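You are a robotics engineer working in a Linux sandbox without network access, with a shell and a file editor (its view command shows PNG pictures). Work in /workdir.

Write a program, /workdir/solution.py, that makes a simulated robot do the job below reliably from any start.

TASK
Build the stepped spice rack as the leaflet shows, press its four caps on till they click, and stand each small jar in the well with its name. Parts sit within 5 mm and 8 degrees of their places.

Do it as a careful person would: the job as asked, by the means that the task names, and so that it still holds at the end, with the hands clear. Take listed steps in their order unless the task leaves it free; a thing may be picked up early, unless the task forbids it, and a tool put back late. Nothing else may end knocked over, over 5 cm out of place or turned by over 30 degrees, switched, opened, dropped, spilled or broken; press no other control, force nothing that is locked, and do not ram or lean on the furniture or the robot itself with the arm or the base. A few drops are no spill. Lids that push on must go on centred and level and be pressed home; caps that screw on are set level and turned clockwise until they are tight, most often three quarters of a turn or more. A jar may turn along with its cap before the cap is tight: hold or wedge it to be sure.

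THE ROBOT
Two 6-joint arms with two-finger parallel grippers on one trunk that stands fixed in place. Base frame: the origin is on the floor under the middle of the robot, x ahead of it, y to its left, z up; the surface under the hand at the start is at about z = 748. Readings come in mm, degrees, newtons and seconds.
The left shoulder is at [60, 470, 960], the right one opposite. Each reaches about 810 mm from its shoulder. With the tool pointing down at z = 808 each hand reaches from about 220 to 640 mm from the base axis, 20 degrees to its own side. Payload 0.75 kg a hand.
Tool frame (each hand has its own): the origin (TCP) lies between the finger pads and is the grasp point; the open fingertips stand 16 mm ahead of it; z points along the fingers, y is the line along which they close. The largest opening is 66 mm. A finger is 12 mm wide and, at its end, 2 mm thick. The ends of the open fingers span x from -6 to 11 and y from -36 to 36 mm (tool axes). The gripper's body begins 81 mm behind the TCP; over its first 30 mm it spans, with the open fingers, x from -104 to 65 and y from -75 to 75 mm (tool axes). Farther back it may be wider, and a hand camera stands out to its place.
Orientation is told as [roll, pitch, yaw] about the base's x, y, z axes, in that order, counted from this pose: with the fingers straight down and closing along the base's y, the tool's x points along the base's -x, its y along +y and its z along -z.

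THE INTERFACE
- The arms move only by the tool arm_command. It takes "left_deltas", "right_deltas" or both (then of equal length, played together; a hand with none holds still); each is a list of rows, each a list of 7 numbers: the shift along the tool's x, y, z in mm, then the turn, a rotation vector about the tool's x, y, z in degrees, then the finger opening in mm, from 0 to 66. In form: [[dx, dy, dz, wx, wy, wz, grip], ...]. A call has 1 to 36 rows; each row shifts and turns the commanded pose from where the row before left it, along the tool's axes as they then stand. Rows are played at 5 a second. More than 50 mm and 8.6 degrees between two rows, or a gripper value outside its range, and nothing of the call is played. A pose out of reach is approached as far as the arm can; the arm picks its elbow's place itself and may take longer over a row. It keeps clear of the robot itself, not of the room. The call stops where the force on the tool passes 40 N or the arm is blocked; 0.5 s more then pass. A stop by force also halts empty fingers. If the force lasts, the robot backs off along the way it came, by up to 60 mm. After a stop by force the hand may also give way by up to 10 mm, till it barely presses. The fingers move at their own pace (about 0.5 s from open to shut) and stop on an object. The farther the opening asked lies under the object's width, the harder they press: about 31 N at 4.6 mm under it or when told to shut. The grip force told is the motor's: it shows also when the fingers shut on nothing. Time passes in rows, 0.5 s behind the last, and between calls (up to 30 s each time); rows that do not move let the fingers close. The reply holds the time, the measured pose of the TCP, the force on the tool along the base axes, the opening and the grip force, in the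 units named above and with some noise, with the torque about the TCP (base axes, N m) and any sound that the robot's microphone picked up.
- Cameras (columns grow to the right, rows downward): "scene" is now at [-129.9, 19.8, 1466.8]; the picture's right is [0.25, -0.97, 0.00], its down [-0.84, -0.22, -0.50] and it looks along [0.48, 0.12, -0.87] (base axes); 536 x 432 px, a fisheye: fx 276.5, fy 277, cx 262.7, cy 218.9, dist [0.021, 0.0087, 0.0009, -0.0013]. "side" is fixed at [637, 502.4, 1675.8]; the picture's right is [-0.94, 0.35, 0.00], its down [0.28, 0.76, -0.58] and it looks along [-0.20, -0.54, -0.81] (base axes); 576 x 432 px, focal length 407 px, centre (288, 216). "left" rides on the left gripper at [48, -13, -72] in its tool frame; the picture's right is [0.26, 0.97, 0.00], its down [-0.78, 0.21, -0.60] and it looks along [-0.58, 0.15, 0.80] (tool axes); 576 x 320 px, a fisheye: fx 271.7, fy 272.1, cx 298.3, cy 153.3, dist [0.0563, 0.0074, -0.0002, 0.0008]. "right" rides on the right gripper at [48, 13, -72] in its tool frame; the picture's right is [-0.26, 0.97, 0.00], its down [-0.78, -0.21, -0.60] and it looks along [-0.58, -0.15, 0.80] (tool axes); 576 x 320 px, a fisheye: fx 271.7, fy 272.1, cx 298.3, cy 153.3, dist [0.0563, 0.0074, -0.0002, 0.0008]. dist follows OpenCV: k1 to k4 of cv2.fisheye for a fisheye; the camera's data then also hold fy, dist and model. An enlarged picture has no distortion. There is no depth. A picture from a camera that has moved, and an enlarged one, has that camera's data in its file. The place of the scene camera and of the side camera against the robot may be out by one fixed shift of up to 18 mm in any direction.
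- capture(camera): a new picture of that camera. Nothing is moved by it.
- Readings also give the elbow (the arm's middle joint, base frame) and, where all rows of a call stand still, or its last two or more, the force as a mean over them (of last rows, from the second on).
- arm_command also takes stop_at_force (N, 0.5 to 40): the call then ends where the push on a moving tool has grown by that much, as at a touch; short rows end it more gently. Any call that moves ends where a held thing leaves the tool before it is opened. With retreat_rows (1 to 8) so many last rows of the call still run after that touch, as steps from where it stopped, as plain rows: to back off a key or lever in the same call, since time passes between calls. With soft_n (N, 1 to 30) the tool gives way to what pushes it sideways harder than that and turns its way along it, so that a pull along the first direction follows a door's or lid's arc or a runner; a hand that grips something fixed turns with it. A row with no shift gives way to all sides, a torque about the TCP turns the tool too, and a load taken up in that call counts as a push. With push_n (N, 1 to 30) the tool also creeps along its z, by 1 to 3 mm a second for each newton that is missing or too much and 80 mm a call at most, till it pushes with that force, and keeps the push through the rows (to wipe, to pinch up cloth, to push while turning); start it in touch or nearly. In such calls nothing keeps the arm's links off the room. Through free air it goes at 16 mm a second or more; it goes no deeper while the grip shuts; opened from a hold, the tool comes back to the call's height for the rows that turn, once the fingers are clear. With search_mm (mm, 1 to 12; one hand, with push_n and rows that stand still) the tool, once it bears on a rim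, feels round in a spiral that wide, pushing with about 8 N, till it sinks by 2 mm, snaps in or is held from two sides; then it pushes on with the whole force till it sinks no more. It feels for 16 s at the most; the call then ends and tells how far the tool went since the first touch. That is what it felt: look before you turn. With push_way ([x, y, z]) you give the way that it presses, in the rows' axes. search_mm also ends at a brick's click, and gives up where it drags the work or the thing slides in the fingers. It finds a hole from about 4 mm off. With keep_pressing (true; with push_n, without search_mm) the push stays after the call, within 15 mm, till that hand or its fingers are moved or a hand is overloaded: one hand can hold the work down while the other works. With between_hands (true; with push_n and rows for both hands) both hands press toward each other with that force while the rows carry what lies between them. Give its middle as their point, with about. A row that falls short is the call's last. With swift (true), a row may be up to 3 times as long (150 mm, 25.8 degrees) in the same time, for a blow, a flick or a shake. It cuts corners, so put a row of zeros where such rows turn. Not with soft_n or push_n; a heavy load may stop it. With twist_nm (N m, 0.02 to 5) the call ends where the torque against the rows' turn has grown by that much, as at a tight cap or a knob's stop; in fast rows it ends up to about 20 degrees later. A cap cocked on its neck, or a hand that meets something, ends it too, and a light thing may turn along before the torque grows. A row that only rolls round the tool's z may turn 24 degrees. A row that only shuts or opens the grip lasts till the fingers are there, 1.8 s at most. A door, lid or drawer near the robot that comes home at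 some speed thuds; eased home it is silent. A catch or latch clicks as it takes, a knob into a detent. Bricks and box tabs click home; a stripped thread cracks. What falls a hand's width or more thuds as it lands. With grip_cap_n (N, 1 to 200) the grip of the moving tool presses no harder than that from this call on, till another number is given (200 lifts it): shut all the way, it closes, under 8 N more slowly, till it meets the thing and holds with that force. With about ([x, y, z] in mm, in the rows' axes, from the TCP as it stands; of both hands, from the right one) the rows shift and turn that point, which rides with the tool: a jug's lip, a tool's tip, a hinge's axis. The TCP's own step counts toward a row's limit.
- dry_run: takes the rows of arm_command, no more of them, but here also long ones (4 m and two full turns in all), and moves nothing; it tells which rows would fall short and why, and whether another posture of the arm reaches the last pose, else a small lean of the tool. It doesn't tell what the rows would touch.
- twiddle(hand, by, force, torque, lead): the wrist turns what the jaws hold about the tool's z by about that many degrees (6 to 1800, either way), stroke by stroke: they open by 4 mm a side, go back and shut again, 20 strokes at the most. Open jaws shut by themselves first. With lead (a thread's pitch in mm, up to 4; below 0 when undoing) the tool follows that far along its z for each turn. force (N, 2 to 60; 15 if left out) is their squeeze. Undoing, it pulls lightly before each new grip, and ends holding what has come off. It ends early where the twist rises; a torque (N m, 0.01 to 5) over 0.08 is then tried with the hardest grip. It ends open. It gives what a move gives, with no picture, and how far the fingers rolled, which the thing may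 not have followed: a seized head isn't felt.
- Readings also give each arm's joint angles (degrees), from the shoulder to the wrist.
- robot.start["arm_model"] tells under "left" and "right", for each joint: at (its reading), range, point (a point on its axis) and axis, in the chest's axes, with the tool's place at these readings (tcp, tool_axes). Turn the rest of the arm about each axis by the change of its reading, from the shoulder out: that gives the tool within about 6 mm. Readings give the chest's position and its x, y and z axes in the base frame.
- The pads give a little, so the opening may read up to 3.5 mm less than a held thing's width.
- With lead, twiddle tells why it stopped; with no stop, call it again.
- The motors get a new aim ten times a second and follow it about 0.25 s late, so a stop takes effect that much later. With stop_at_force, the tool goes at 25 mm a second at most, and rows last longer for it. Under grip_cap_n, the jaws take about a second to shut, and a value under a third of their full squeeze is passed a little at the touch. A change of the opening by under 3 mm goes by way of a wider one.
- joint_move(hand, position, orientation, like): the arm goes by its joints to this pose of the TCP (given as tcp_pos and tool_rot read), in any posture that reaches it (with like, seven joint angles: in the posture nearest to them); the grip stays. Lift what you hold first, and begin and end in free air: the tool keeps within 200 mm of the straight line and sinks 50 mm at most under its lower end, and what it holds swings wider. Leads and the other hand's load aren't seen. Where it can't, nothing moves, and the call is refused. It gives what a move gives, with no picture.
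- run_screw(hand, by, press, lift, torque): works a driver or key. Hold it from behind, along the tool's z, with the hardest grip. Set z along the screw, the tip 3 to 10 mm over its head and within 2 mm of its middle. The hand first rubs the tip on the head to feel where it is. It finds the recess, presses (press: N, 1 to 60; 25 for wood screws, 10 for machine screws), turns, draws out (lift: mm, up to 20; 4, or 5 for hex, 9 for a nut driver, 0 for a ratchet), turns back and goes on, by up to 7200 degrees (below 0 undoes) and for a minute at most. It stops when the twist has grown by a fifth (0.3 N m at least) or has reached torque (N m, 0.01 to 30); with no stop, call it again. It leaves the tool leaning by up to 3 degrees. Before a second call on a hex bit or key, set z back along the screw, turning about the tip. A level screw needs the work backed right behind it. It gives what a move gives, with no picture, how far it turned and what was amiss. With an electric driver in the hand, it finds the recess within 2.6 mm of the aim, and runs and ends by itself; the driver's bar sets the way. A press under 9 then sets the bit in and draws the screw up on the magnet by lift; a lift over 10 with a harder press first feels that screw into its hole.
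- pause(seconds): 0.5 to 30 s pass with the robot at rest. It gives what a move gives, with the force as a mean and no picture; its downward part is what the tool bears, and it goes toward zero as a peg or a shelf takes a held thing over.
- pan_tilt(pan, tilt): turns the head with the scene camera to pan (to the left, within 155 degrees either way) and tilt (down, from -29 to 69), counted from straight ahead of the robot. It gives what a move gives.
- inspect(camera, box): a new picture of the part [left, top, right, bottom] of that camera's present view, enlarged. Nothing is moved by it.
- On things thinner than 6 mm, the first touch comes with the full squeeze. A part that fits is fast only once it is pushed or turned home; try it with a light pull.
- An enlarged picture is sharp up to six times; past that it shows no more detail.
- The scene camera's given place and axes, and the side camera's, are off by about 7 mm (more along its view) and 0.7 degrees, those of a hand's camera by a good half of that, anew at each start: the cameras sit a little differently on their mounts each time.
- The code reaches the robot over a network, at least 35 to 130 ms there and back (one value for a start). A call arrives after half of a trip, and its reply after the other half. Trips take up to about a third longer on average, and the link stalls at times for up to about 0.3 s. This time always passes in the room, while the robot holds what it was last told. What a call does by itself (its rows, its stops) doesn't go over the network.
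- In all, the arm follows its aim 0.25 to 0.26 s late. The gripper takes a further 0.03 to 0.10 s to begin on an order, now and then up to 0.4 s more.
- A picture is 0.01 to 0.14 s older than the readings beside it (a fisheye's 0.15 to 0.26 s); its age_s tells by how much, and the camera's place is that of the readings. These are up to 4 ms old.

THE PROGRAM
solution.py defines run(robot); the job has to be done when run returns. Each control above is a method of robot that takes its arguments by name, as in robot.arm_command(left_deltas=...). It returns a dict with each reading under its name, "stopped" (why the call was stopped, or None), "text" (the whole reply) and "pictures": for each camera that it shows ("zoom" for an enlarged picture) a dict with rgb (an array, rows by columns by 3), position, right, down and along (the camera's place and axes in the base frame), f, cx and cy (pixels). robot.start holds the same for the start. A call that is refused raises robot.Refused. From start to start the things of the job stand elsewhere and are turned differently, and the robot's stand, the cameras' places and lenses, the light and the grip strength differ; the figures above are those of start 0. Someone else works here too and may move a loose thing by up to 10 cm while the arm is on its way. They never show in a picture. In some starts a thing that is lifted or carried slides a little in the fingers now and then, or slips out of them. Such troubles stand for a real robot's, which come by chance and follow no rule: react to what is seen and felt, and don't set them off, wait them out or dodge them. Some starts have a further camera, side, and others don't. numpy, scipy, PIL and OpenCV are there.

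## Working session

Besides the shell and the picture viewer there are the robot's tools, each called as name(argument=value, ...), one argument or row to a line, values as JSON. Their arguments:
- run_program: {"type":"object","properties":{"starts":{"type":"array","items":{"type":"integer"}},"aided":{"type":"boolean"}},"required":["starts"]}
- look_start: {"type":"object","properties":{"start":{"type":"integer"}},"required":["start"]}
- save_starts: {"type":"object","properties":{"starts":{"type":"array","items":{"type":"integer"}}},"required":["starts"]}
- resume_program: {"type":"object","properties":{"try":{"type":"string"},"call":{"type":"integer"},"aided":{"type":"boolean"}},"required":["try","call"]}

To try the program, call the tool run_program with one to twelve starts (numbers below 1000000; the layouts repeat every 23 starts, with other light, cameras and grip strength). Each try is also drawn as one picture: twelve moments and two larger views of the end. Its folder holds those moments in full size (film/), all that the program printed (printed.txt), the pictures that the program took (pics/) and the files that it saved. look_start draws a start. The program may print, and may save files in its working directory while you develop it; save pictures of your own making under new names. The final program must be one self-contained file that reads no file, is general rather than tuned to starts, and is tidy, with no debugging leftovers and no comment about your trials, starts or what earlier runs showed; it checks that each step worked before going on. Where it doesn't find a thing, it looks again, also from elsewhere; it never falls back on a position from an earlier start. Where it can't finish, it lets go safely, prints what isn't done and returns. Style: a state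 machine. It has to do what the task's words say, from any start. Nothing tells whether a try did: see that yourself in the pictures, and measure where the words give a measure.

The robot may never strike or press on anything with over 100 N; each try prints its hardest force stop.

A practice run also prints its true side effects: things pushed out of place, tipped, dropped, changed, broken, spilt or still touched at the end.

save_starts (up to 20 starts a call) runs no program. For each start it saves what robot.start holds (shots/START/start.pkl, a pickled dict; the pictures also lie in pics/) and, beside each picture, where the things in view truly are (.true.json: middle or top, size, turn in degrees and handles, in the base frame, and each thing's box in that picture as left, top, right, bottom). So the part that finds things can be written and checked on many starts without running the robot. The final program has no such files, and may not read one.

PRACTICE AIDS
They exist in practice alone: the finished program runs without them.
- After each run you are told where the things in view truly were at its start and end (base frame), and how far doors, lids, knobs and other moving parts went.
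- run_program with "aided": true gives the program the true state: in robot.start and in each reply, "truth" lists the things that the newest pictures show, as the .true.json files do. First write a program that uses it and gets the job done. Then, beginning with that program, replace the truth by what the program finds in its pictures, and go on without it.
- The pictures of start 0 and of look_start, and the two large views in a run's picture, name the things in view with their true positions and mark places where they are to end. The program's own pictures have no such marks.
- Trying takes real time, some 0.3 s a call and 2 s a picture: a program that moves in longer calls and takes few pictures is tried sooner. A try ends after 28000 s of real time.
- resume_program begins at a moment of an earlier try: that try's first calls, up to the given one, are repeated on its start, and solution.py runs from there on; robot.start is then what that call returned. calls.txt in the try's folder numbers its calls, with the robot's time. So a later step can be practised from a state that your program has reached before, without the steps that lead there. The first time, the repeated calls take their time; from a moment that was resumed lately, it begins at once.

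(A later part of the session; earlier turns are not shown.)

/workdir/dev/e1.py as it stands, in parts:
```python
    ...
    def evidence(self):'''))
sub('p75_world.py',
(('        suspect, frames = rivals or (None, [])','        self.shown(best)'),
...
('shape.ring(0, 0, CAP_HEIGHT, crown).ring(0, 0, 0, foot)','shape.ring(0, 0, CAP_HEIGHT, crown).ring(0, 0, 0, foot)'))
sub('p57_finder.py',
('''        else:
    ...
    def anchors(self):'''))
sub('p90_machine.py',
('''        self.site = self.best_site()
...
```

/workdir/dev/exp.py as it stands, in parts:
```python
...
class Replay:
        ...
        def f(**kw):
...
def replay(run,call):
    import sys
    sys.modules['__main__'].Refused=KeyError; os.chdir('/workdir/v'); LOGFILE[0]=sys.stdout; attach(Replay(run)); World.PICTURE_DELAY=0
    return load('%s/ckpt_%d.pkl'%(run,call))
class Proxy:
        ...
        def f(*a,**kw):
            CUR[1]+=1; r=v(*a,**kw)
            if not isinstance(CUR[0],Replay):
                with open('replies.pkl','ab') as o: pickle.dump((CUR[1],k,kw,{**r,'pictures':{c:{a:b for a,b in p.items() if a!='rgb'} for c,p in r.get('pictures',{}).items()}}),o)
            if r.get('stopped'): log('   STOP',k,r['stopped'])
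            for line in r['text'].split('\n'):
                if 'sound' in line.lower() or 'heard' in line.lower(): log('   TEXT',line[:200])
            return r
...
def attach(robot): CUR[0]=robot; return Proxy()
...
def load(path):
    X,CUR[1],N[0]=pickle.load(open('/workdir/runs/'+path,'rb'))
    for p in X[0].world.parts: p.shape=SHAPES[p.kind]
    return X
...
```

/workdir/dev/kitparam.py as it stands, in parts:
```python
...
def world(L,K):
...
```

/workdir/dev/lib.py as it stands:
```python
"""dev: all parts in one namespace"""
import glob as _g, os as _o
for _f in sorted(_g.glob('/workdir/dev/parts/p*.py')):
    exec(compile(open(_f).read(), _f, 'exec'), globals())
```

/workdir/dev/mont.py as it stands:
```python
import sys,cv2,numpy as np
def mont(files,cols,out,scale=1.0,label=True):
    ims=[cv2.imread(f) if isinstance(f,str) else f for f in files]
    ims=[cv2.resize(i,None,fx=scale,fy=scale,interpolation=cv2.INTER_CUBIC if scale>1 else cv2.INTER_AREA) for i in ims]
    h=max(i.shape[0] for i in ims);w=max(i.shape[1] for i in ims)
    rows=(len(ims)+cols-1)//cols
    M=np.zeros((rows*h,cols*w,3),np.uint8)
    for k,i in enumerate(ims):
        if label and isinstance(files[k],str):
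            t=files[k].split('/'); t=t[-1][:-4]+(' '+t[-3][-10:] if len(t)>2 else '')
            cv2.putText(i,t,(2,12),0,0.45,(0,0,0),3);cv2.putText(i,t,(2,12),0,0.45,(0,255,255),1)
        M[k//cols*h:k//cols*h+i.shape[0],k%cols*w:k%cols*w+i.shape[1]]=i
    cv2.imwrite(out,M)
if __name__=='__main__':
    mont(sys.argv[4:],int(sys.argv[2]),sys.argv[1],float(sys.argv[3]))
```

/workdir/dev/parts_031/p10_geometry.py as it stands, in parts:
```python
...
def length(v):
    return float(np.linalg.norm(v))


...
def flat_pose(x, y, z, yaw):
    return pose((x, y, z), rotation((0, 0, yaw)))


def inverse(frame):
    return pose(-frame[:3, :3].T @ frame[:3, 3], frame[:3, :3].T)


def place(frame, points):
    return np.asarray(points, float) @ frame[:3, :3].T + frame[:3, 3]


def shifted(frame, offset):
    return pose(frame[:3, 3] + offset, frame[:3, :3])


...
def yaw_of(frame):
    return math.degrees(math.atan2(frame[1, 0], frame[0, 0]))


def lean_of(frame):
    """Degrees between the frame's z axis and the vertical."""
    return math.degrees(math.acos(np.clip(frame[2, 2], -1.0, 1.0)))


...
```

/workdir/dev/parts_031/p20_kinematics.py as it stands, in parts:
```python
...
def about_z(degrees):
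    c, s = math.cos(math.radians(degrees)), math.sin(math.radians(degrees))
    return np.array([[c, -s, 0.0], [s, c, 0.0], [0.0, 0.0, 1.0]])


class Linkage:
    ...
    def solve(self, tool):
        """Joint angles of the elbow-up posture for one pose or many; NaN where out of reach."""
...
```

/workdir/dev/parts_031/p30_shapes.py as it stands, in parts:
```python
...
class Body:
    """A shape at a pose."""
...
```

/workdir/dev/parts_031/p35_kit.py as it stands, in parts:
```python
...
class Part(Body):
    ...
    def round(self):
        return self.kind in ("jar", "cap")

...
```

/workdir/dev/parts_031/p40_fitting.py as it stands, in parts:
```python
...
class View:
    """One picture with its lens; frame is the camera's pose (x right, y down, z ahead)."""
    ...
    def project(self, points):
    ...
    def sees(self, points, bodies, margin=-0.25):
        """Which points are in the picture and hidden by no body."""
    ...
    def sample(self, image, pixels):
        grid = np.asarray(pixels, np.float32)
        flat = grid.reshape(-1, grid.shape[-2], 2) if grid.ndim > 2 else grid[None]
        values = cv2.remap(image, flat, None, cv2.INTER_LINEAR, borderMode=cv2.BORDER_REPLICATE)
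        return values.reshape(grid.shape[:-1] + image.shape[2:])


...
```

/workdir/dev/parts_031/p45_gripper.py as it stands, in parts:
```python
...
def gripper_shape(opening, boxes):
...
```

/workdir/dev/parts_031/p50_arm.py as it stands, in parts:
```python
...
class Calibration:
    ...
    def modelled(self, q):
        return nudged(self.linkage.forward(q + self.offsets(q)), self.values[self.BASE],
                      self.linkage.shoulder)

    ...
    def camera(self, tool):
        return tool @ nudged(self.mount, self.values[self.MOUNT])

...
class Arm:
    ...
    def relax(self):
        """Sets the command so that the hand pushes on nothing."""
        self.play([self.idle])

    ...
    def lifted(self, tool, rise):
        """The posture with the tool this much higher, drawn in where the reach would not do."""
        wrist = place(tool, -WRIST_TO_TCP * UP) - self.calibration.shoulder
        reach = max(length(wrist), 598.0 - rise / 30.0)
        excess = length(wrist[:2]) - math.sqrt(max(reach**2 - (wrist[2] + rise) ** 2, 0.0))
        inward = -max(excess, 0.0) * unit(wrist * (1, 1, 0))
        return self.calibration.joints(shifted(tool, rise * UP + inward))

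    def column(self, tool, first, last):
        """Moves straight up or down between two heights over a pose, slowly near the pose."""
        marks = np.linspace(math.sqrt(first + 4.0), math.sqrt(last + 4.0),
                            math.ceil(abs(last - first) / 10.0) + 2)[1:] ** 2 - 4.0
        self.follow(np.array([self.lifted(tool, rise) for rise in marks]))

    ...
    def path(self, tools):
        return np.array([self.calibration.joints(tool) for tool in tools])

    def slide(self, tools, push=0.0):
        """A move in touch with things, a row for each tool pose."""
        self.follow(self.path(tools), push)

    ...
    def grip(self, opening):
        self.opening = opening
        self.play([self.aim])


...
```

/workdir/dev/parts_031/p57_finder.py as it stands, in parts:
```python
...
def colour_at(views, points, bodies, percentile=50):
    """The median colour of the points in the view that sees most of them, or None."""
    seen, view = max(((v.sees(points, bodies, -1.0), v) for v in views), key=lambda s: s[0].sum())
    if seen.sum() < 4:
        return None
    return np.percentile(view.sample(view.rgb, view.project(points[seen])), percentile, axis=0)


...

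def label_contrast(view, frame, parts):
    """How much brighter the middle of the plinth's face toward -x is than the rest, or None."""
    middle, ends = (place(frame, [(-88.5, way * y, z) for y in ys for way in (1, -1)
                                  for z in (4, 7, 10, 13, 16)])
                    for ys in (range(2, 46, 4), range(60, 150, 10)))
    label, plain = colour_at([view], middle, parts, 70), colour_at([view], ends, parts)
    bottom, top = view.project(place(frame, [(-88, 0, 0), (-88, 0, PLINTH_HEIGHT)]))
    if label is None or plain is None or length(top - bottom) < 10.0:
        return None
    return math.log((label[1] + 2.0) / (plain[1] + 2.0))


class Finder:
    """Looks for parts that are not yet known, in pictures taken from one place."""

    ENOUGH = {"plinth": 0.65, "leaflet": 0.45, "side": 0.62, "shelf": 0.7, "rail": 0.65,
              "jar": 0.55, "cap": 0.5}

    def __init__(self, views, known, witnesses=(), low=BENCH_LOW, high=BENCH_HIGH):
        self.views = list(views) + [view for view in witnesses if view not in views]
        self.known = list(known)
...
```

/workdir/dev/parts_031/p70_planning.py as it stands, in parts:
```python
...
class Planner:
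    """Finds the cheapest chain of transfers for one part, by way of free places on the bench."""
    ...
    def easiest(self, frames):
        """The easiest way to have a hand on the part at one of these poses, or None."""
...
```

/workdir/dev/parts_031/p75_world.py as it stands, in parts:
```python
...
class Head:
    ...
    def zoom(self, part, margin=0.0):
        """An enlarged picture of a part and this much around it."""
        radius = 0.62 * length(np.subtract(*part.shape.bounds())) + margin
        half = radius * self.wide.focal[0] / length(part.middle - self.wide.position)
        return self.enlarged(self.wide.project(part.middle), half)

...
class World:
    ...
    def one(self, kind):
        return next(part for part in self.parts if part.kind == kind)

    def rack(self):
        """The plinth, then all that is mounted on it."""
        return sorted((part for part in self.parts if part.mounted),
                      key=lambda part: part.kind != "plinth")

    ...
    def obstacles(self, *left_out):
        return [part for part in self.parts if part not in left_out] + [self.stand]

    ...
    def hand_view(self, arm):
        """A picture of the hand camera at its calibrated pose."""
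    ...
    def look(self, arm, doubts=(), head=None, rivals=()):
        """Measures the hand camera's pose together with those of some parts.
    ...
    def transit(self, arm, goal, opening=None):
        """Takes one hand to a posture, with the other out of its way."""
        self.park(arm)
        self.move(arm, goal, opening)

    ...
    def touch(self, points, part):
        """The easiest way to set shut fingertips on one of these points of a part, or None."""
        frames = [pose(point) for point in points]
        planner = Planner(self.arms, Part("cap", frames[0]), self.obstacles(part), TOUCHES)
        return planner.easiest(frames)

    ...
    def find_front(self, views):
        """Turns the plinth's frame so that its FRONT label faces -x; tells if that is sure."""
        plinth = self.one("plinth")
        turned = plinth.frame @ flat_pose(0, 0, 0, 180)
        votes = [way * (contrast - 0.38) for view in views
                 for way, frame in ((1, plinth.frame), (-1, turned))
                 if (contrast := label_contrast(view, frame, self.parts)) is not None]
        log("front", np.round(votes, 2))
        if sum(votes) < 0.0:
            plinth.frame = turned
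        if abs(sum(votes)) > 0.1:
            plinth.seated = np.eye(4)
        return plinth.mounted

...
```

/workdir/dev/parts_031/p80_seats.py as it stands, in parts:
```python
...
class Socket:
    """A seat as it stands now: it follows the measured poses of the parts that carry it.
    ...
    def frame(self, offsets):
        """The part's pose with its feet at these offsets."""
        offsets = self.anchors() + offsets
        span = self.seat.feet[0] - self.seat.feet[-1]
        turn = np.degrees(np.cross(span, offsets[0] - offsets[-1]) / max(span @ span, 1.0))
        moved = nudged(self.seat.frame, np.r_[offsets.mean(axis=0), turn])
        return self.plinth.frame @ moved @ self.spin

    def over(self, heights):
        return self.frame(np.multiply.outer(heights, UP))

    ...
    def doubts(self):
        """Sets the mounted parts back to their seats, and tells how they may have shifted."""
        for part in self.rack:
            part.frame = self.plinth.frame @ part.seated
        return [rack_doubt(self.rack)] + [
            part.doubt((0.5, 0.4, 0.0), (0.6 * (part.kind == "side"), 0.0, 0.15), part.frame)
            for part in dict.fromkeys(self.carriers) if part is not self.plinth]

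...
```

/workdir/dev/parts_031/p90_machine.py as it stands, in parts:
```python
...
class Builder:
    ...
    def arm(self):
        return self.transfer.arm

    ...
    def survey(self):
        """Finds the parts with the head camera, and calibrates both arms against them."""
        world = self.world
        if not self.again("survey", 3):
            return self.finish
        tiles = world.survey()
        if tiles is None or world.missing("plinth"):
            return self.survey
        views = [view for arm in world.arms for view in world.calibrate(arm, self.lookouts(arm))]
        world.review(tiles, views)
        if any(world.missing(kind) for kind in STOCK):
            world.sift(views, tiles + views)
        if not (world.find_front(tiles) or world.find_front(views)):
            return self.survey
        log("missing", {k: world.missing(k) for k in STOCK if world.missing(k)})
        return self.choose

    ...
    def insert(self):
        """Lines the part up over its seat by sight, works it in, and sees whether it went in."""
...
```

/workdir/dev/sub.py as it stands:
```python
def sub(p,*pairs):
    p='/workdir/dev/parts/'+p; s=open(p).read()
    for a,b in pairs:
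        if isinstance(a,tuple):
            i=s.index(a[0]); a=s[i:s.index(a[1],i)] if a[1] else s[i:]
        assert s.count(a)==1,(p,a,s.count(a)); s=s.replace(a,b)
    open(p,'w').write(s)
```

View /workdir/v/t.png

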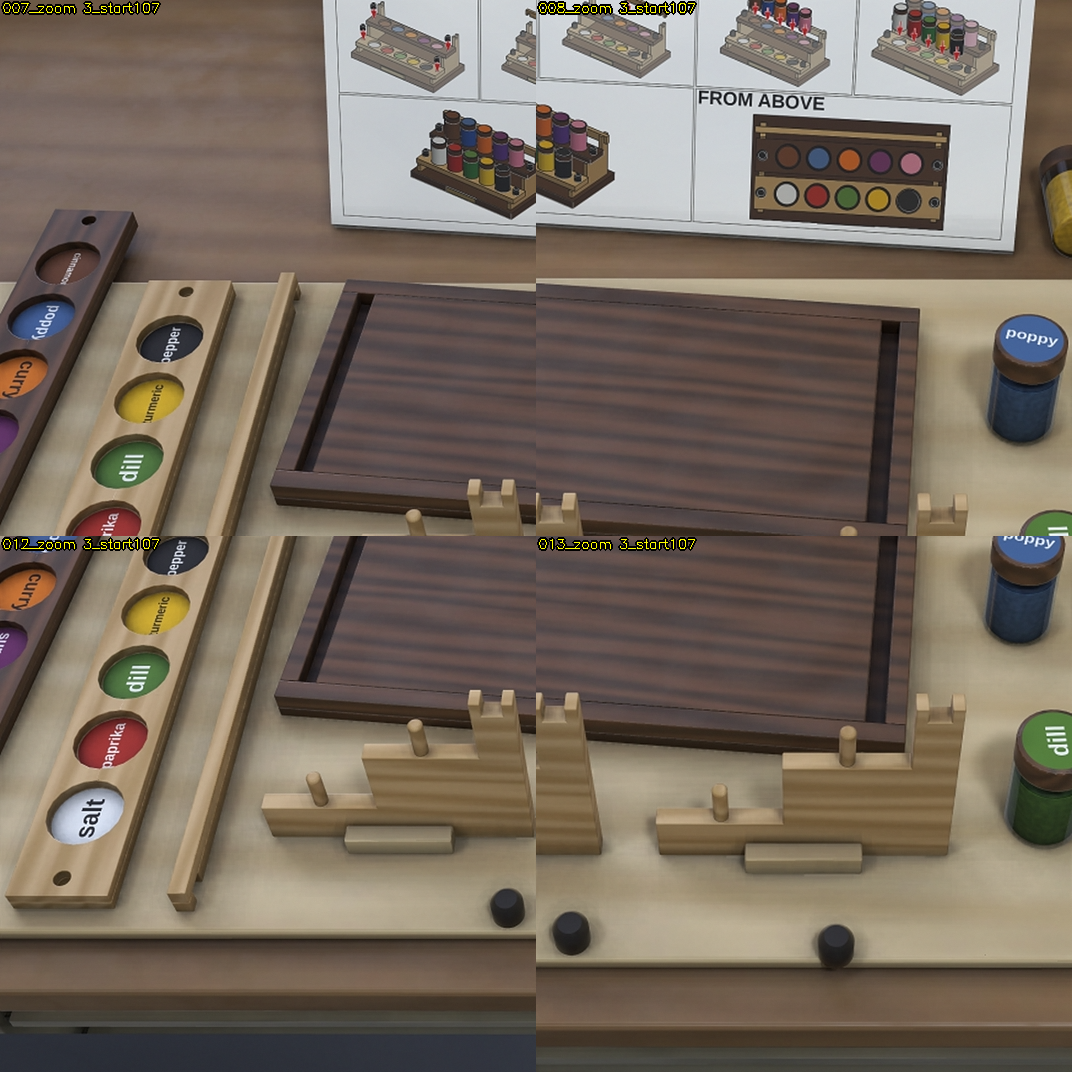

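```bash
cd /workdir/dev; cat rp.py; sed -n 1,80p parts/p40_fitting.py; grep -av '^   look' ../runs/033_start107/log.txt | head -12 | cut -c1-200; ls ../runs/033_start107/ckpt* | sort -V | head -3; cat data.py
```

```text
import pickle,sys,numpy as np
run,a,b=sys.argv[1],int(sys.argv[2]),int(sys.argv[3])
o=open('/workdir/runs/%s/replies.pkl'%run,'rb')
try:
    while True:
        n,k,kw,r=pickle.load(o)
        if a<=n<=b:
            h=kw.get('hand') or ('left' if 'left_deltas' in kw else 'right' if 'right_deltas' in kw else None)
            rows=kw.get('%s_deltas'%h)
            print(n,k,h or '',len(rows) if rows else '',rows[-1][-1] if rows else '',*([r[h+'_tcp_pos'],r[h+'_wrist_force'],r[h+'_width'],r['time_s']] if h else []),r.get('stopped') or '',[l for l in r['text'].split('\n') if 'heard' in l] or '')
except EOFError: pass
# ----------------------------------------------------------------------------------------------
# Pictures, and the fitting of known outlines to the edges in them
# ----------------------------------------------------------------------------------------------

class View:
    """One picture with its lens; frame is the camera's pose (x right, y down, z ahead)."""

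    def __init__(self, picture, frame=None):
        self.rgb = np.ascontiguousarray(picture["rgb"][:, :, :3])
        self.height, self.width = self.rgb.shape[:2]
        self.focal = np.array([picture["f"], picture.get("fy", picture["f"])], float)
        self.centre = np.array([picture["cx"], picture["cy"]], float)
        self.fisheye = picture["dist"] if picture.get("model") == "fisheye" else None
        if self.fisheye is None:
            self.centre -= 0.5
        axes = np.array([picture["right"], picture["down"], picture["along"]], float).T
        left, _, right = np.linalg.svd(axes)
        self.told = pose(picture["position"], left @ right)
        self.frame = self.told if frame is None else frame
        self.tone = cv2.GaussianBlur(self.rgb.astype(np.float32) + 24.0, (0, 0), 0.7)
        self.screens = []

    @property
    def position(self):
        return self.frame[:3, 3]

    def project(self, points):
        local = (np.asarray(points, float) - self.position) @ self.frame[:3, :3]
        if self.fisheye is None:
            flat = local[..., :2] / np.maximum(local[..., 2:], 1e-3)
        else:
            radius = np.maximum(np.linalg.norm(local[..., :2], axis=-1, keepdims=True), 1e-9)
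            angle = np.arctan2(radius, local[..., 2:])
            bent = angle * np.polyval([*self.fisheye[::-1], 1.0], angle**2)
            flat = local[..., :2] * bent / radius
        return flat * self.focal + self.centre

    def inside(self, pixels, border=3.0):
        return ((pixels[..., 0] > border) & (pixels[..., 0] < self.width - 1 - border)
                & (pixels[..., 1] > border) & (pixels[..., 1] < self.height - 1 - border))

    def sees(self, points, bodies, margin=-0.25):
        """Which points are in the picture and hidden by no body."""
        seen = self.inside(self.project(points))
        for body, grown in [(b, margin) for b in bodies] + self.screens:
            if seen.any():
                into = inverse(body.frame)
                seen[seen] = ~body.shape.blocks(place(into, self.position),
                                                place(into, points[seen]), grown)
        return seen

    def sample(self, image, pixels):
        grid = np.asarray(pixels, np.float32)
        flat = grid.reshape(-1, grid.shape[-2], 2) if grid.ndim > 2 else grid[None]
        values = cv2.remap(image, flat, None, cv2.INTER_LINEAR, borderMode=cv2.BORDER_REPLICATE)
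        return values.reshape(grid.shape[:-1] + image.shape[2:])


def spread(shift=0.0, turn=0.0):
    """Six standard deviations as a matrix that maps unit normal numbers to a twist."""
    return np.diag(np.r_[np.broadcast_to(shift, 3), np.broadcast_to(turn, 3)].astype(float))


def own_spread(frame, shift=0.0, turn=0.0):
    """As spread, along the frame's own axes."""
    return np.kron(np.eye(2), frame[:3, :3]) @ spread(shift, turn)


class Unknown:
    """One rigid displacement to be found, shared by some bodies or views."""

    def __init__(self, members, scatter, centre=None):
        self.members = members if isinstance(members, list) else [members]
        self.scatter = scatter[:, np.abs(scatter).max(axis=0) > 0.0]
        self.centre = self.members[0].position.copy() if centre is None else np.array(centre)
        self.twist = np.zeros(6)
        self.covariance = self.scatter @ self.scatter.T


class Fit:
[survey call 0 t 0 cpu 0 real 0]
calibrated left 0.90
calibrated right 0.79
front [ 0.43  0.5  -0.28]
missing {}
[choose call 49 t 142 cpu 60 real 270]
STEP left side cost 5.0 [('left', 503.0, 245.0)] grasp [20.  0. 58.] tilt 0
[fetch call 49 t 142 cpu 60 real 270]
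  before closing [-1.53  0.86 -0.48  0.17  0.33  0.06]
  width 9.1
[carry call 57 t 184 cpu 61 real 293]
[insert call 58 t 188 cpu 61 real 296]
../runs/033_start107/ckpt_49.pkl
../runs/033_start107/ckpt_71.pkl
../runs/033_start107/ckpt_95.pkl
from viz import *
import json,glob
def tiles(s):
    wide,V,arms=pickle.load(open('/workdir/data/tiles%d.pkl'%s,'rb'))
    for v in V+[wide]: v.tone=cv2.GaussianBlur(v.rgb.astype(np.float32)+24.0,(0,0),0.7)
    return wide,V
def true(s):
    T={}
    for f in sorted(glob.glob(f'/workdir/shots/{s%23}/pics/*.true.json')):
        for t in json.load(open(f))['things']: T[(t['name'],tuple(t['centre']))]=t
    return list(T.values())
KINDS=('plinth','side','shelf','rail','jar')
def true_parts(s):
    P=[]
    for t in true(s):
        n=t['name'];x,y,z=t['centre']
        k=[k for k in KINDS if k in n][0]
        p=Part(k,flat_pose(x,y,z-35 if k=='jar' else 760,t['yaw']+90),n); p.t=t; P.append(p)
    return P
def fixed(s):
    import os
    wide,V=tiles(s); f='/workdir/data/corr%d.npy'%s
    if not os.path.exists(f):
        P=[p for p in true_parts(s) if not p.t['tilt']]
        U=Unknown(V,spread(12,.7)); F=Fit(V,P,[U]).run(3000)
        Us=[Unknown(p,p.scatter((.5,.5,0),(0,0,.4))) for p in P]; F=Fit(V,P,[Unknown(V,spread(2,.2))]+Us).run(0)
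        print(s,F.support(),twist_between(V[0].told,V[0].frame))
        np.save(f,V[0].frame@inverse(V[0].told))
    C=np.load(f)
    for v in V+[wide]: v.frame=C@v.told
    return wide,V
def mosaic(V,origin,ex,ey,rx,ry,res):
    xs=np.arange(rx[0],rx[1],res);ys=np.arange(ry[1],ry[0],-res)
    P=np.array(origin)+xs[None,:,None]*np.array(ex)+ys[:,None,None]*np.array(ey)
    im=np.zeros(P.shape[:2]+(3,),np.uint8); best=np.zeros(im.shape[:2])
    for v in V:
        px=v.project(P); m=np.minimum(px,v.width-1-px).min(-1); k=m>best
        im[k]=v.sample(v.rgb,px)[k]; best[k]=m[k]
    return im[:,:,::-1].copy()
class FakeRobot:
    Refused=KeyError
    def __init__(s): s.start=pickle.load(open('/workdir/shots/0/start.pkl','rb'))
def layout(s):
    P=[Part(k,f,n) for k,f,n in pickle.load(open('/workdir/data/layout%d.pkl'%s,'rb'))]
    return P
```

```bash
cd /workdir/dev; cat > t53.py <<'E'
from exp import *
import sys,json,glob
def tiles_of(run,W,first=1,n=10):
    V=[]
    for p in sorted(glob.glob('/workdir/runs/%s/pics/*zoom.png'%run))[:10]:
        j=json.load(open(p[:-4]+'.json')); j['rgb']=cv2.imread(p)[:,:,::-1]; v=View(j); v.frame=W.head.correction@v.told; V.append(v)
    return V
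def first(run): return min(int(f.split('_')[-1][:-4]) for f in glob.glob('/workdir/runs/%s/ckpt_*'%run))
if __name__=='__main__':
    run='033_start107'; B,name=replay(run,first(run)); W=B.world; V=tiles_of(run,W); p=W.one('plinth')
    print(p.position,yaw_of(p.frame),[(s.position,yaw_of(s.frame),lean_of(s.frame)) for s in W.parts if s.kind=='side'])
    ims=[]
    for v in V:
        c=label_contrast(v,p.frame,W.parts)
        if c is None: continue
        im=cv2.resize(v.rgb[:,:,::-1].copy(),None,fx=2,fy=2)
        for ys,col in ((range(2,46,4),(0,0,255)),(range(60,150,10),(0,255,0))):
            P=place(p.frame,[(-88.5,w*y,z) for y in ys for w in (1,-1) for z in (4,7,10,13,16)]); s=v.sees(P,W.parts,-1.0)
            for u in v.project(P[s]): cv2.circle(im,tuple((2*u).astype(int).tolist()),1,col,-1)
            print(c,s.sum(),np.percentile(v.sample(v.rgb,v.project(P[s]))[:,1],[10,30,50,70,90]))
            m=v.project(P[s]).mean(0)
        y=int(np.clip(2*m[1]-100,0,1072-200)); ims.append(im[y:y+200])
    cv2.imwrite('/workdir/v/t.png',np.vstack(ims))
E
python t53.py
```

```text
[490.44 100.89 760.66] -4.773491126939901 [(array([335.43, 181.48, 759.7 ]), -89.72553055532121, 0.08494379890616305), (array([336.23,   1.07, 760.02]), -89.64911688849313, 0.16017086018117088)]
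0.8068816276903285 19 [ 29.4  39.4  88.   96.6 101.6]
0.8068816276903285 45 [30.  35.2 42.  44.8 45.6]
0.8831907834478102 20 [ 30.8  37.4  71.5 102.  106.2]
0.8831907834478102 45 [31.8 37.  41.  44.  47. ]
0.09531017980432493 75 [28.  31.2 39.  42.  48.6]
0.09531017980432493 38 [30.4 34.1 38.  42.9 54.4]
```

View /workdir/v/t.png

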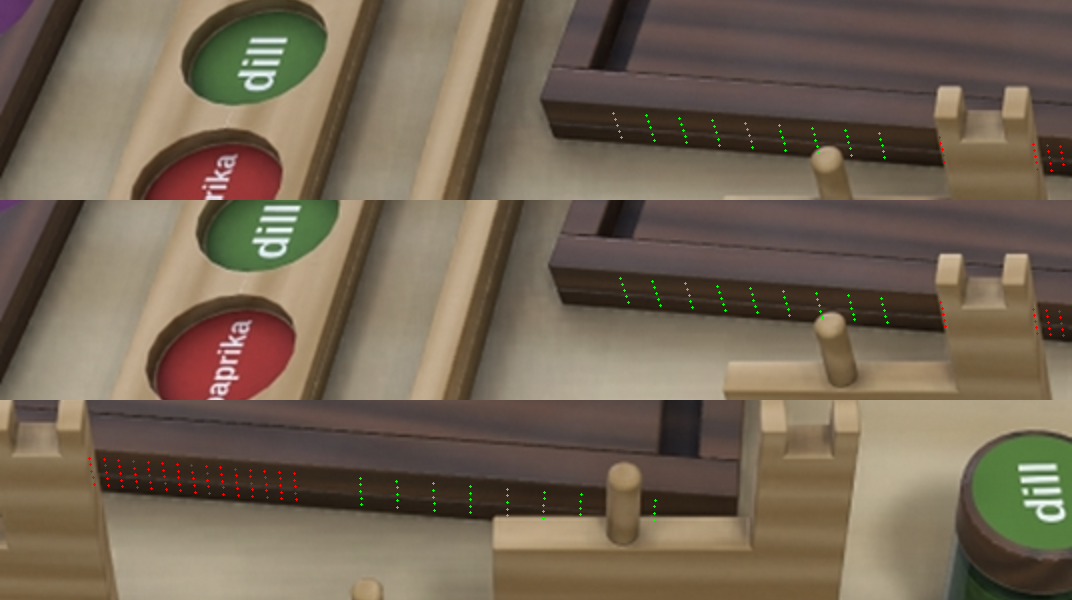

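```bash
cd /workdir/dev; python - <<'E'
from sub import sub
sub('p57_finder.py',(('def label_contrast(','class Finder:'),'''def label_vote(view, frame, others):
    """How surely a view shows the light label on the plinth's face toward -x, or else its lack."""
    middle, ends = (place(frame, [(-88.5, way * y, z) for y in ys for way in (1, -1)
                                  for z in (4, 7, 10, 13, 16)])
                    for ys in (range(2, 46, 4), range(60, 150, 10)))
    seen = [points[view.sees(points, others, 4.0)] for points in (middle, ends)]
    bottom, top = view.project(place(frame, [(-88, 0, 0), (-88, 0, PLINTH_HEIGHT)]))
    facing = place(inverse(frame), view.position)[0] < -150.0
    if not facing or min(map(len, seen)) < 15 or length(top - bottom) < 10.0:
        return 0.0
    label, plain = (view.sample(view.rgb, view.project(points))[:, 1] + 2.0 for points in seen)
    contrast = math.log(np.percentile(label, 70) / np.median(plain))
    return (contrast - 0.42) * len(label) / len(middle)


'''))
E
cat sub.py; grep -n "class Finder" -B3 -A3 parts/p57_finder.py; grep -n "colour_at" parts/*.py
```

```text
def sub(p,*pairs):
    p='/workdir/dev/parts/'+p; s=open(p).read()
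    for a,b in pairs:
        if isinstance(a,tuple):
            i=s.index(a[0]); a=s[i:s.index(a[1],i)] if a[1] else s[i:]
        assert s.count(a)==1,(p,a,s.count(a)); s=s.replace(a,b)
    open(p,'w').write(s)
104-    return (contrast - 0.42) * len(label) / len(middle)
105-
106-
107:class Finder:
108-    """Looks for parts that are not yet known, in pictures taken from one place."""
109-
110-    ENOUGH = {"plinth": 0.65, "leaflet": 0.45, "side": 0.62, "shelf": 0.7, "rail": 0.65,
parts/p57_finder.py:24:def colour_at(views, points, bodies, percentile=50):
parts/p57_finder.py:165:        return colour_at(self.views, place(part.frame, points), bodies)
```

```bash
cd /workdir/runs; python - <<'E'
import glob,re
for f in sorted(glob.glob('0[23]*/log.txt')):
    if f<'024': continue
    out=[];cur=None
    for l in open(f):
        if l.startswith('STEP') or l.startswith('ASIDE'):
            cur='c' if 'cap' in l else 'r' if 'rail' in l else 'o'
        elif l.startswith('[insert') and cur=='c': out.append(' i')
        elif l.startswith('[tap'): out.append(' RAIL')
        elif l.startswith('PRESS'): out.append('P')
        elif l.startswith('  press'): out.append('.')
        elif 'TEXT' in l: out.append('s' if 'snap' in l else 'o' if 'pop' in l else '?')
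    print(f[:12],''.join(out))
E
cd ../dev; python - <<'E'
import pickle
o=open('/workdir/runs/033_start107/replies.pkl','rb')
k=0
try:
    while True:
        n,c,kw,r=pickle.load(o)
        if 'heard' in r['text']:
            k+=1
            if k in (4,5): print(n,c,list(r.keys()),'\n',[l for l in r['text'].split('\n') if not l.startswith(('left','right'))])
except EOFError: pass
E
```

```text
024_start0/l  i i i i i iP....s iP...s. i i i ios i io i ios ios iP....P....P....
024_start18/  iP.s. iP.s. iP.s. iPs.
024_start22/  iPs. iPs. iP.s. iPs.
024_start4/l  i is i i i i
024_start6/l 
025_start13/  isP.... iPs. isP.... isP....osososososososososososos
025_start46/  iPs. iPs. i ios iPs. i i i i i i i i i i i i i i i i i i i i i i i i i i i i i i ios i i i ios i ios i i i ios ios ios ios i ios i i i i i ios ios i ios ios i i i i i i i i i i i i i i i i i i
025_start48/ 
025_start51/  iPs. iP.s. iPs. iPs.
025_start52/  iPs. iP..s. iPs. i i ios iosPs.osos
025_start61/  iP.s. iP.s. iPs. iPs.
025_start62/ 
025_start65/  iPs. iP.s. iP.s. iP.s.
026_start30/  iPs. iPs. iPs. iPs.
026_start37/  iPs. iP.s. iPs. iPs.ososoPs.Ps.P.s.P.s.
026_start38/  iP.s. iPs. iPs. iPs.
026_start46/  i iPs. iP.s. ios iPs. iP.s.osos
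026_start48/  iPs. iPs. iPs. isP....
026_start51/  iP.s. iPs. iPs. iP....oso
026_start62/ 
026_start65/  iPs. iP.s.? iP..s. iPs.
027_start51/ 
028_start51/  RAIL RAIL RAIL RAIL RAIL RAIL
029_start13/  iPs. iP.s. isP.... i i i i i i i i ios i ios ios i ios iPs.os RAILosos RAILososos RAILosos
029_start62/  iPs. isP.... iPs. iP.s. RAIL RAIL RAIL
029_start65/  iP.s. iP.s. iPs. iP.s. RAIL RAIL RAIL RAIL RAIL RAIL RAIL RAIL RAIL RAIL
029_start70/  iPs. isP.... iPs. i iPs. RAIL
029_start76/  iPs. iP.s. iP.s. iPs. RAIL RAIL
029_start78/  iPs. iPs. iPs. i iPs. RAIL RAIL
029_start79/  iP.... iP.s. iP.... iPs.
029_start83/  isP.... iP.s. iP.s. iPs. RAIL
029_start84/  iPs. i iP.
029_start90/ 
030_start65/  RAILos RAILoos RAILoP....Ps.Ps.Ps. RAIL RAILos
033_start102  iP.... iPs. iPs. isP.... RAIL
033_start103  iPs. iP.s. isP.... iPs. RAIL
033_start105 ? iPs. iPs. iPs. iP.s. RAIL
033_start106  isP.... i iPs. iP.s. iPs. RAIL
033_start107  iP.s. iPs. iPs. ios ios ios iP....P....P....P.... RAILosP....P....P....P....
033_start108  iPs. iPs. iP...s. iP.s. RAIL
033_start109  isP.... iP.s. iPs. iPs. RAIL
033_start110  iPs. iPs. iPs. iPs. RAIL
033_start111  iPs. iPs. iPs. isP.... RAIL
033_start112  iPs. iP.s. iPs. iPs. RAIL
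223 arm_command ['stopped', 'text', 'time_s', 'left_tcp_pos', 'left_tool_rot', 'left_wrist_force', 'left_wrist_torque', 'left_width', 'left_finger_force', 'left_joint angles', 'left_elbow', 'right_tcp_pos', 'right_tool_rot', 'right_wrist_force', 'right_wrist_torque', 'right_width', 'right_finger_force', 'right_joint angles', 'right_elbow', "right joints allow a turn about the tool's z of", 'chest position', 'chest axes', 'head pan, tilt', 'heard', 'pictures'] 
 ['time_s: 485.4', 'chest position: [0.1, 0.1, 960.0]', 'chest axes: [[1.0, 0.0, 0.0], [0.0, 1.0, 0.0], [0.0, 0.0, 1.0]]', 'head pan, tilt: [0.1, 48.1]', 'heard: pop']
225 arm_command ['stopped', 'text', 'time_s', 'left_tcp_pos', 'left_tool_rot', 'left_wrist_force', 'left_wrist_torque', 'left_width', 'left_finger_force', 'left_joint angles', 'left_elbow', 'right_tcp_pos', 'right_tool_rot', 'right_wrist_force', 'right_wrist_torque', 'right_width', 'right_finger_force', 'right_joint angles', 'right_elbow', "right joints allow a turn about the tool's z of", 'chest position', 'chest axes', 'head pan, tilt', 'heard', 'pictures'] 
 ['time_s: 488.2', 'chest position: [0.1, 0.1, 960.0]', 'chest axes: [[1.0, 0.0, 0.0], [0.0, 1.0, 0.0], [0.0, 0.0, 1.0]]', 'head pan, tilt: [0.1, 48.1]', 'heard: snap']
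```

```bash
cd /workdir/dev; python - <<'E'
import pickle,glob,collections
C=collections.Counter()
for f in sorted(glob.glob('/workdir/runs/0[23]*/replies.pkl')):
    o=open(f,'rb'); R=[]
    try:
        while True: R.append(pickle.load(o))
    except Exception: pass
    def d(i):
        n,c,kw,r=R[i]
        rows=kw.get('left_deltas') or kw.get('right_deltas')
        return c[:4]+('%d/%s'%(len(rows),'shut' if rows[-1][-1]==0 else 'open') if rows else '')
    for i,(n,c,kw,r) in enumerate(R):
        if 'heard' in r: C[(str(r['heard']),d(i-1),d(i))]+=1
for k,v in sorted(C.items()): print(v,k)
n,c,kw,r=[x for x in R if x[1]=='capture'][5]; print(r['text'][:600], r.keys())
E
grep -an 'PRESS' -B14 -A8 ../runs/033_start102/log.txt | head -24 | cut -c1-170
```

```text
1 ('pop', 'arm_19/shut', 'arm_9/shut')
1 ('pop', 'arm_2/shut', 'arm_1/shut')
1 ('pop', 'arm_2/shut', 'join')
2 ('pop', 'arm_36/shut', 'arm_12/shut')
1 ('pop', 'arm_4/shut', 'arm_19/shut')
3 ('pop', 'arm_4/shut', 'arm_2/shut')
1 ('pop', 'join', 'arm_21/shut')
1 ('pop', 'join', 'arm_23/shut')
1 ('pop', 'join', 'arm_32/shut')
12 ('pop', 'join', 'arm_36/shut')
3 ('pop', 'join', 'arm_4/shut')
20 ('pop', 'join', 'arm_7/shut')
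1 ('pop, pop', 'join', 'arm_28/shut')
1 ('pop, pop', 'join', 'arm_32/shut')
1 ('pop, pop', 'join', 'arm_4/shut')
3 ('pop, pop', 'join', 'arm_7/shut')
3 ('pop, pop, pop', 'arm_19/shut', 'arm_25/shut')
1 ('pop, pop, pop', 'join', 'arm_32/shut')
1 ('pop, pop, pop', 'join', 'arm_36/shut')
1 ('snap', 'arm_1/open', 'arm_5/open')
4 ('snap', 'arm_1/shut', 'arm_1/open')
2 ('snap', 'arm_1/shut', 'arm_4/shut')
2 ('snap', 'arm_2/shut', 'arm_1/open')
114 ('snap', 'arm_2/shut', 'arm_2/shut')
3 ('snap', 'arm_2/shut', 'join')
2 ('snap', 'arm_4/shut', 'arm_2/shut')
10 ('snap', 'capt', 'arm_1/open')
1 ('snap', 'capt', 'arm_1/shut')
18 ('snap', 'capt', 'arm_6/shut')
12 ('snap', 'insp', 'arm_6/shut')
1 ('snap', 'insp', 'join')
2 ('snap', 'join', 'arm_2/shut')
2 ('snap', 'join', 'arm_4/shut')
1 ('snap', 'join', 'arm_7/shut')
4 ('snap, snap', 'capt', 'arm_6/shut')
1 ('snap, snap', 'insp', 'arm_6/shut')
3 ('snap, snap, snap', 'arm_2/shut', 'arm_1/open')
1 ('snap, thud', 'arm_1/shut', 'arm_1/open')
1 ('thud', 'arm_4/shut', 'arm_18/shut')
1 ('thud', 'capt', 'arm_4/open')
taken dict_keys(['stopped', 'text', 'taken', 'pictures'])
284-      own 1.01 0.73 16 w0.45
285-      rival 0.82 0.67 16 w0.39 [-0.9, -0.7, 0.1, -0.0, 0.0, -0.0]
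286-      rival 0.88 0.71 15 w0.42 [-1.1, -0.7, 5.0, 1.2, -2.4, -0.0]
287-      rival 1.01 0.80 16 w0.52 [-1.1, 0.4, -0.0, -0.7, 0.6, -0.1]
288-      rival 0.92 0.75 15 w0.43 [-1.8, 0.4, 0.0, 0.2, 0.3, -0.1]
289-      rival 0.89 0.70 16 w0.47 [-0.4, -0.4, 0.0, 0.3, -0.3, -0.0]
290-      rival 1.29 0.90 19 w0.85 [0.0, 0.0, 0.8, 3.1, -7.4, 0.1]
291-   look 57 sup 0.80 104 | cap 0.90 19 w0.85 (0 0.3 0 -0.4 -0.2 0) | plinth 0.85 79 w0.69 (0.4 0.1 0 0 0 0) | side 1.00 2 w1.00 (0 0.1 0 -0.1 0 0) | cam (-0.1 -0.2 0.2
292-  IN? True [[0.8, 0.9, 2.1]]
293-[check call 235 t 477 cpu 95 real 692]
294-   look 58 sup 0.80 128 | cap 0.95 20 w0.87 (0.4 0.3 0.8 0.1 -0.1 0) | plinth 0.84 106 w0.94 (-0.4 -0.3 0 0 0 -0.2) | side 0.93 14 w0.97 (-0.1 0.2 0 -0.1 0 0.1) | cam
295-  STAYS [[0.4, 0.3, 0.8]]
296-[choose call 236 t 477 cpu 95 real 693]
297-[press call 236 t 477 cpu 95 real 693]
298:PRESS left cap of the light shelf left 0.2 {}
299-   look 59 sup 0.84 163 | plinth 0.80 76 w0.76 (-0.9 1.0 0 0 0 -0.3) | side 0.73 27 w0.68 (-0.9 0.2 0 -0.2 0 -0.1) | cam (0.7 0.1 0 -0.4 0.1 0)
300-  press 8.0 [ 0.53  1.76 -0.36] [-2.9  2.5  8.7]
301-  press 14.0 [ 0.54  1.96 -0.46] [-3.6  3.7 14.9]
302-  press 20.0 [ 0.53  2.06 -0.58] [-0.2  1.4 19.6]
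303-  press 26.0 [ 0.51  2.15 -0.6 ] [-1.3  2.2 23. ]
304-[choose call 247 t 500 cpu 95 real 711]
305-STEP right cap of the light shelf cost 5.8 [('right', 480.0, -198.0)] grasp [ 2.  0. 23.] tilt 10
306-[fetch call 247 t 500 cpu 96 real 711]
--
```

```bash
cd /workdir/dev; python - <<'E'
from sub import sub
sub('p57_finder.py',('def colour_at(views, points, bodies, percentile=50):','def colour_at(views, points, bodies):'),
('    return np.percentile(view.sample(view.rgb, view.project(points[seen])), percentile, axis=0)','    return np.median(view.sample(view.rgb, view.project(points[seen])), axis=0)'))
sub('p75_world.py',(('        votes = [way * (contrast','        return plinth.mounted'),'''        others = [part for part in self.parts if part.loose]
        vote = sum(label_vote(view, plinth.frame, others) - label_vote(view, turned, others)
                   for view in views)
        log("front %.2f" % vote)
        if vote < 0.0:
            plinth.frame = turned
        if abs(vote) > 0.08:
            plinth.seated = np.eye(4)
'''))
sub('p90_machine.py',('if not (world.find_front(tiles) or world.find_front(views)):','if not world.find_front(tiles + views):'))
E
cat > t54.py <<'E'
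from t53 import *
for run in sorted(glob.glob('/workdir/runs/033*')):
    run=run.split('/')[-1]; B,name=replay(run,first(run)); W=B.world; V=tiles_of(run,W); p=W.one('plinth'); T=p.frame@flat_pose(0,0,0,180)
    H=[]
    for a in W.arms:
        for f in sorted(glob.glob('/workdir/runs/%s/pics/*_%s.png'%(run,a.hand)))[1:9]:
            j=json.load(open(f[:-4]+'.json')); j['rgb']=cv2.imread(f)[:,:,::-1]; v=View(j); c=a.calibration
            q=a.linkage.solve(v.told@inverse(c.mount)); v.frame=c.camera(c.modelled(q)); v.screens=[(Body(gripper_shape(66, HAND_BOXES[:1]), c.modelled(q)), 1)]; H.append(v)
    O=[x for x in W.parts if x.loose]
    print(run,*[[round(x,2) for v in S for x in (label_vote(v,p.frame,O),-label_vote(v,T,O)) if x] for S in (V,H)])
E
python t54.py
cat > capx.py <<'E'
from exp import *
def start(robot,ckpt):
    robot=attach(robot); B,name=load(ckpt); B.tries.clear(); return B
def pull(B,seat,rise=8.0):
    W=B.world; cap=seat.part; s=Socket(seat,W.rack(),np.eye(4))
    t=Planner(W.arms,cap,W.obstacles(cap)).easiest([s.over(0.0)]); arm=t.arm; g=inverse(s.over(0.0))@t.start@t.grasp.tool
    W.transit(arm,arm.lifted(s.over(0.0)@g,30.0),34.0); W.look(arm,s.doubts()); tool=s.over(0.0)@g
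    arm.column(tool,30.0,0.0); W.hand_view(arm); arm.grip(0.0); log('gripped',arm.width); W.hand_view(arm)
    for h in (2,4,6,rise):
        arm.slide([shifted(tool,h*UP)]*2); log('pull',h,(arm.tool-tool)[:3,3],arm.force); W.hand_view(arm); W.head.zoom(cap)
    arm.slide([shifted(tool,h*UP) for h in (6,4,2,0,-1)]); log('down'); arm.grip(34.0); log('open'); arm.column(tool,0.0,35.0)
E
cat > ../solution.py <<'E'
import sys,os; sys.path.insert(0,'/workdir/dev')
os.environ['OMP_NUM_THREADS']='1'
from capx import *
def run(robot):
    B=start(robot,'033_start102/ckpt_247.pkl'); pull(B,B.seats[4])
E
```

```text
033_start102 [0.27, 0.28] [0.19]
033_start103 [0.32, 0.37] []
033_start105 [0.28] [0.33, 0.24]
033_start106 [0.29, 0.35] [0.22, -0.36]
033_start107 [-0.18] [-0.42]
033_start108 [0.39, 0.36] [0.33, 0.36]
033_start109 [0.31, 0.34] [0.34, 0.27, 0.49]
033_start110 [0.15, 0.33] [0.34, 0.03, 0.02]
033_start111 [0.33, 0.36] [0.27, 0.55]
033_start112 [0.26, 0.26] [0.22, 0.25]
```

resume_program(
  try="033_start102",
  call=247,
)

```text
start 102: the program ran to its end; ended at 522 s after 22 calls; force stops 0; side effects: none; picture: runs/034_start102/film.png
truly, at the start (base frame, mm): spice rack plinth middle [543.0, -62.0, 770.0], turned -90.0 degrees; stepped side middle [378.0, 29.0, 822.0], turned 180.0 degrees; stepped side middle [377.0, -151.0, 822.0], turned 180.0 degrees; small salt jar middle [368.0, -388.0, 795.0], turned -179.0 degrees; small paprika jar middle [498.0, -265.0, 795.0], turned 106.0 degrees; small dill jar middle [320.0, -478.0, 795.0], turned -116.0 degrees; small turmeric jar middle [502.0, -350.0, 795.0], turned -167.0 degrees; small pepper jar middle [322.0, -67.0, 795.0], turned -101.0 degrees; light jar shelf middle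 [484.0, 209.0, 767.0], turned 0.0 degrees; small cinnamon jar middle [471.0, -430.0, 795.0], turned -145.0 degrees; small poppy jar middle [673.0, -337.0, 783.0], turned -93.0 degrees; small curry jar middle [403.0, -295.0, 795.0], turned 105.0 degrees; small sumac jar middle [550.0, -435.0, 795.0], turned -155.0 degrees; small rose jar middle [545.0, -561.0, 768.0], turned 176.0 degrees; dark jar shelf middle [548.0, 365.0, 767.0], turned 22.0 degrees; notched rail middle [484.0, 142.0, 770.0], turned 0.0 degrees
truly, at the end (base frame, mm): spice rack plinth middle [545.0, -62.0, 770.0], turned -90.0 degrees; stepped side middle [546.0, 83.0, 830.0], turned -90.0 degrees; stepped side middle [544.0, -207.0, 830.0], turned -90.0 degrees; small salt jar middle [368.0, -388.0, 795.0], turned -179.0 degrees; small paprika jar middle [498.0, -265.0, 795.0], turned 106.0 degrees; small dill jar middle [320.0, -478.0, 795.0], turned -116.0 degrees; small turmeric jar middle [502.0, -350.0, 795.0], turned -167.0 degrees; small pepper jar middle [322.0, -67.0, 795.0], turned -101.0 degrees; light jar shelf middle [504.0, -62.0, 805.0], turned -90.0 degrees; small cinnamon jar middle [471.0, -430.0, 795.0], turned -145.0 degrees; small poppy jar middle [673.0, -337.0, 783.0], turned -93.0 degrees; small curry jar middle [403.0, -295.0, 795.0], turned 105.0 degrees; small sumac jar middle [550.0, -435.0, 795.0], turned -155.0 degrees; small rose jar middle [545.0, -561.0, 768.0], turned 176.0 degrees; dark jar shelf middle [566.0, -62.0, 853.0], turned -91.0 degrees; notched rail middle [427.0, -86.0, 770.0], turned -89.0 degrees
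```

```bash
cd /workdir; cat runs/034_start102/log.txt | cut -c1-150; python dev/mont.py v/t.png 2 1 $(ls runs/034_start102/pics/*left.png | sort -V | tail -6 | sed -n '1p;2p;4p;6p')
```

```text
   look 60 sup 0.83 169 | plinth 0.83 120 w0.76 (0.7 -0.2 0 0 0 0.4) | side 0.86 6 w0.90 (0 -0.2 0 0 0 0) | cam (-1.4 0.1 0 0.1 -0.2 0)
gripped 16.6
pull 2 [-0.08 -1.23  1.32] [ 0.3 -0.4 -5. ]
pull 4 [-0.07 -0.63  2.1 ] [ 4.5 -3.8 -4.8]
pull 6 [-0.08 -0.73  4.3 ] [ 1.8 -2.3 -6.5]
pull 8.0 [ 0.83 -1.11 10.07] [-0.3 -0.5 -5.4]
down
   TEXT heard: snap
open
```

View /workdir/v/t.png

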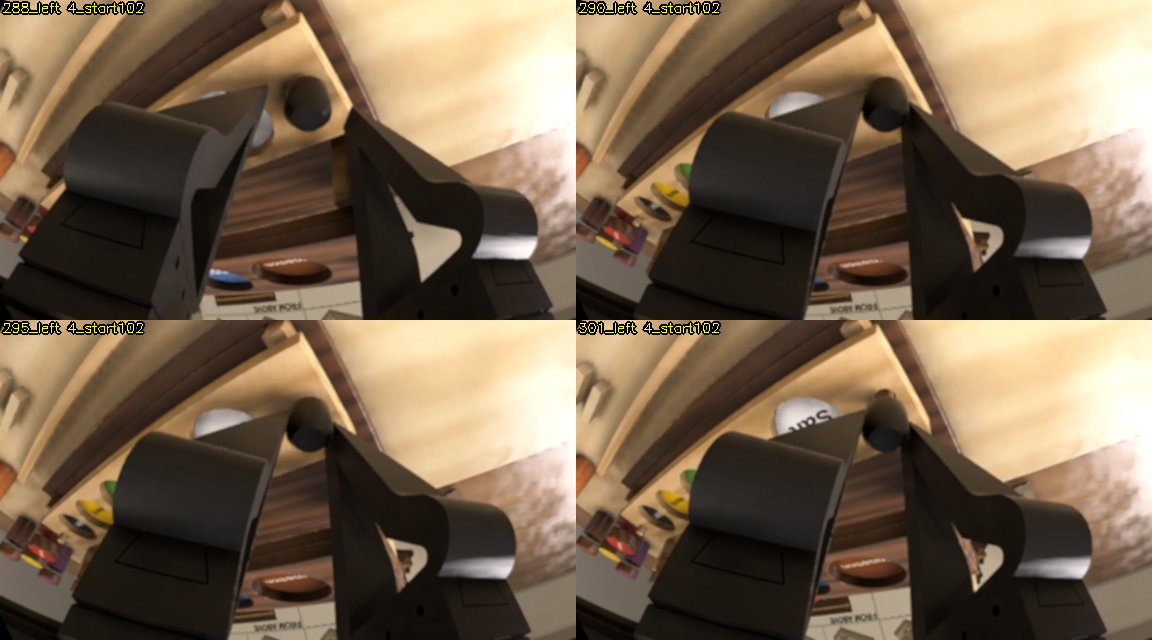

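```bash
cd /workdir/dev; cat >> capx.py <<'E'
def onto(B,seat):
    W=B.world; cap=seat.part; s=Socket(seat,W.rack(),np.eye(4))
    t=W.touch([place(s.over(0.0),CAP_HEIGHT*UP)],cap); arm=t.arm; tool=t.start@t.grasp.tool; g=inverse(s.over(0.0))@tool
    W.transit(arm,arm.lifted(tool,25.0),0.0); W.look(arm,s.doubts()); W.head.zoom(cap); tool=s.over(0.0)@g
    arm.go(shifted(tool,10*UP)); arm.column(tool,10.0,0.0); return arm,tool
def wiggle(B,seat):
    arm,tool=onto(B,seat)
    for force,r in ((8,0),(8,1.5),(8,3),(14,3),(14,5)):
        for a in range(0,360,90):
            arm.slide([shifted(tool,r*about_z(a+d)[:,0]) for d in (0,45)],-force*UP); log('wiggle',force,r,a,(arm.tool-tool)[:3,3])
            if not r: break
    arm.relax(); arm.column(tool,0.0,30.0)
E
sed -i 's/pull(B,B.seats\[4\])/wiggle(B,B.seats[4])/' ../solution.py
```

```text
(no output)
```

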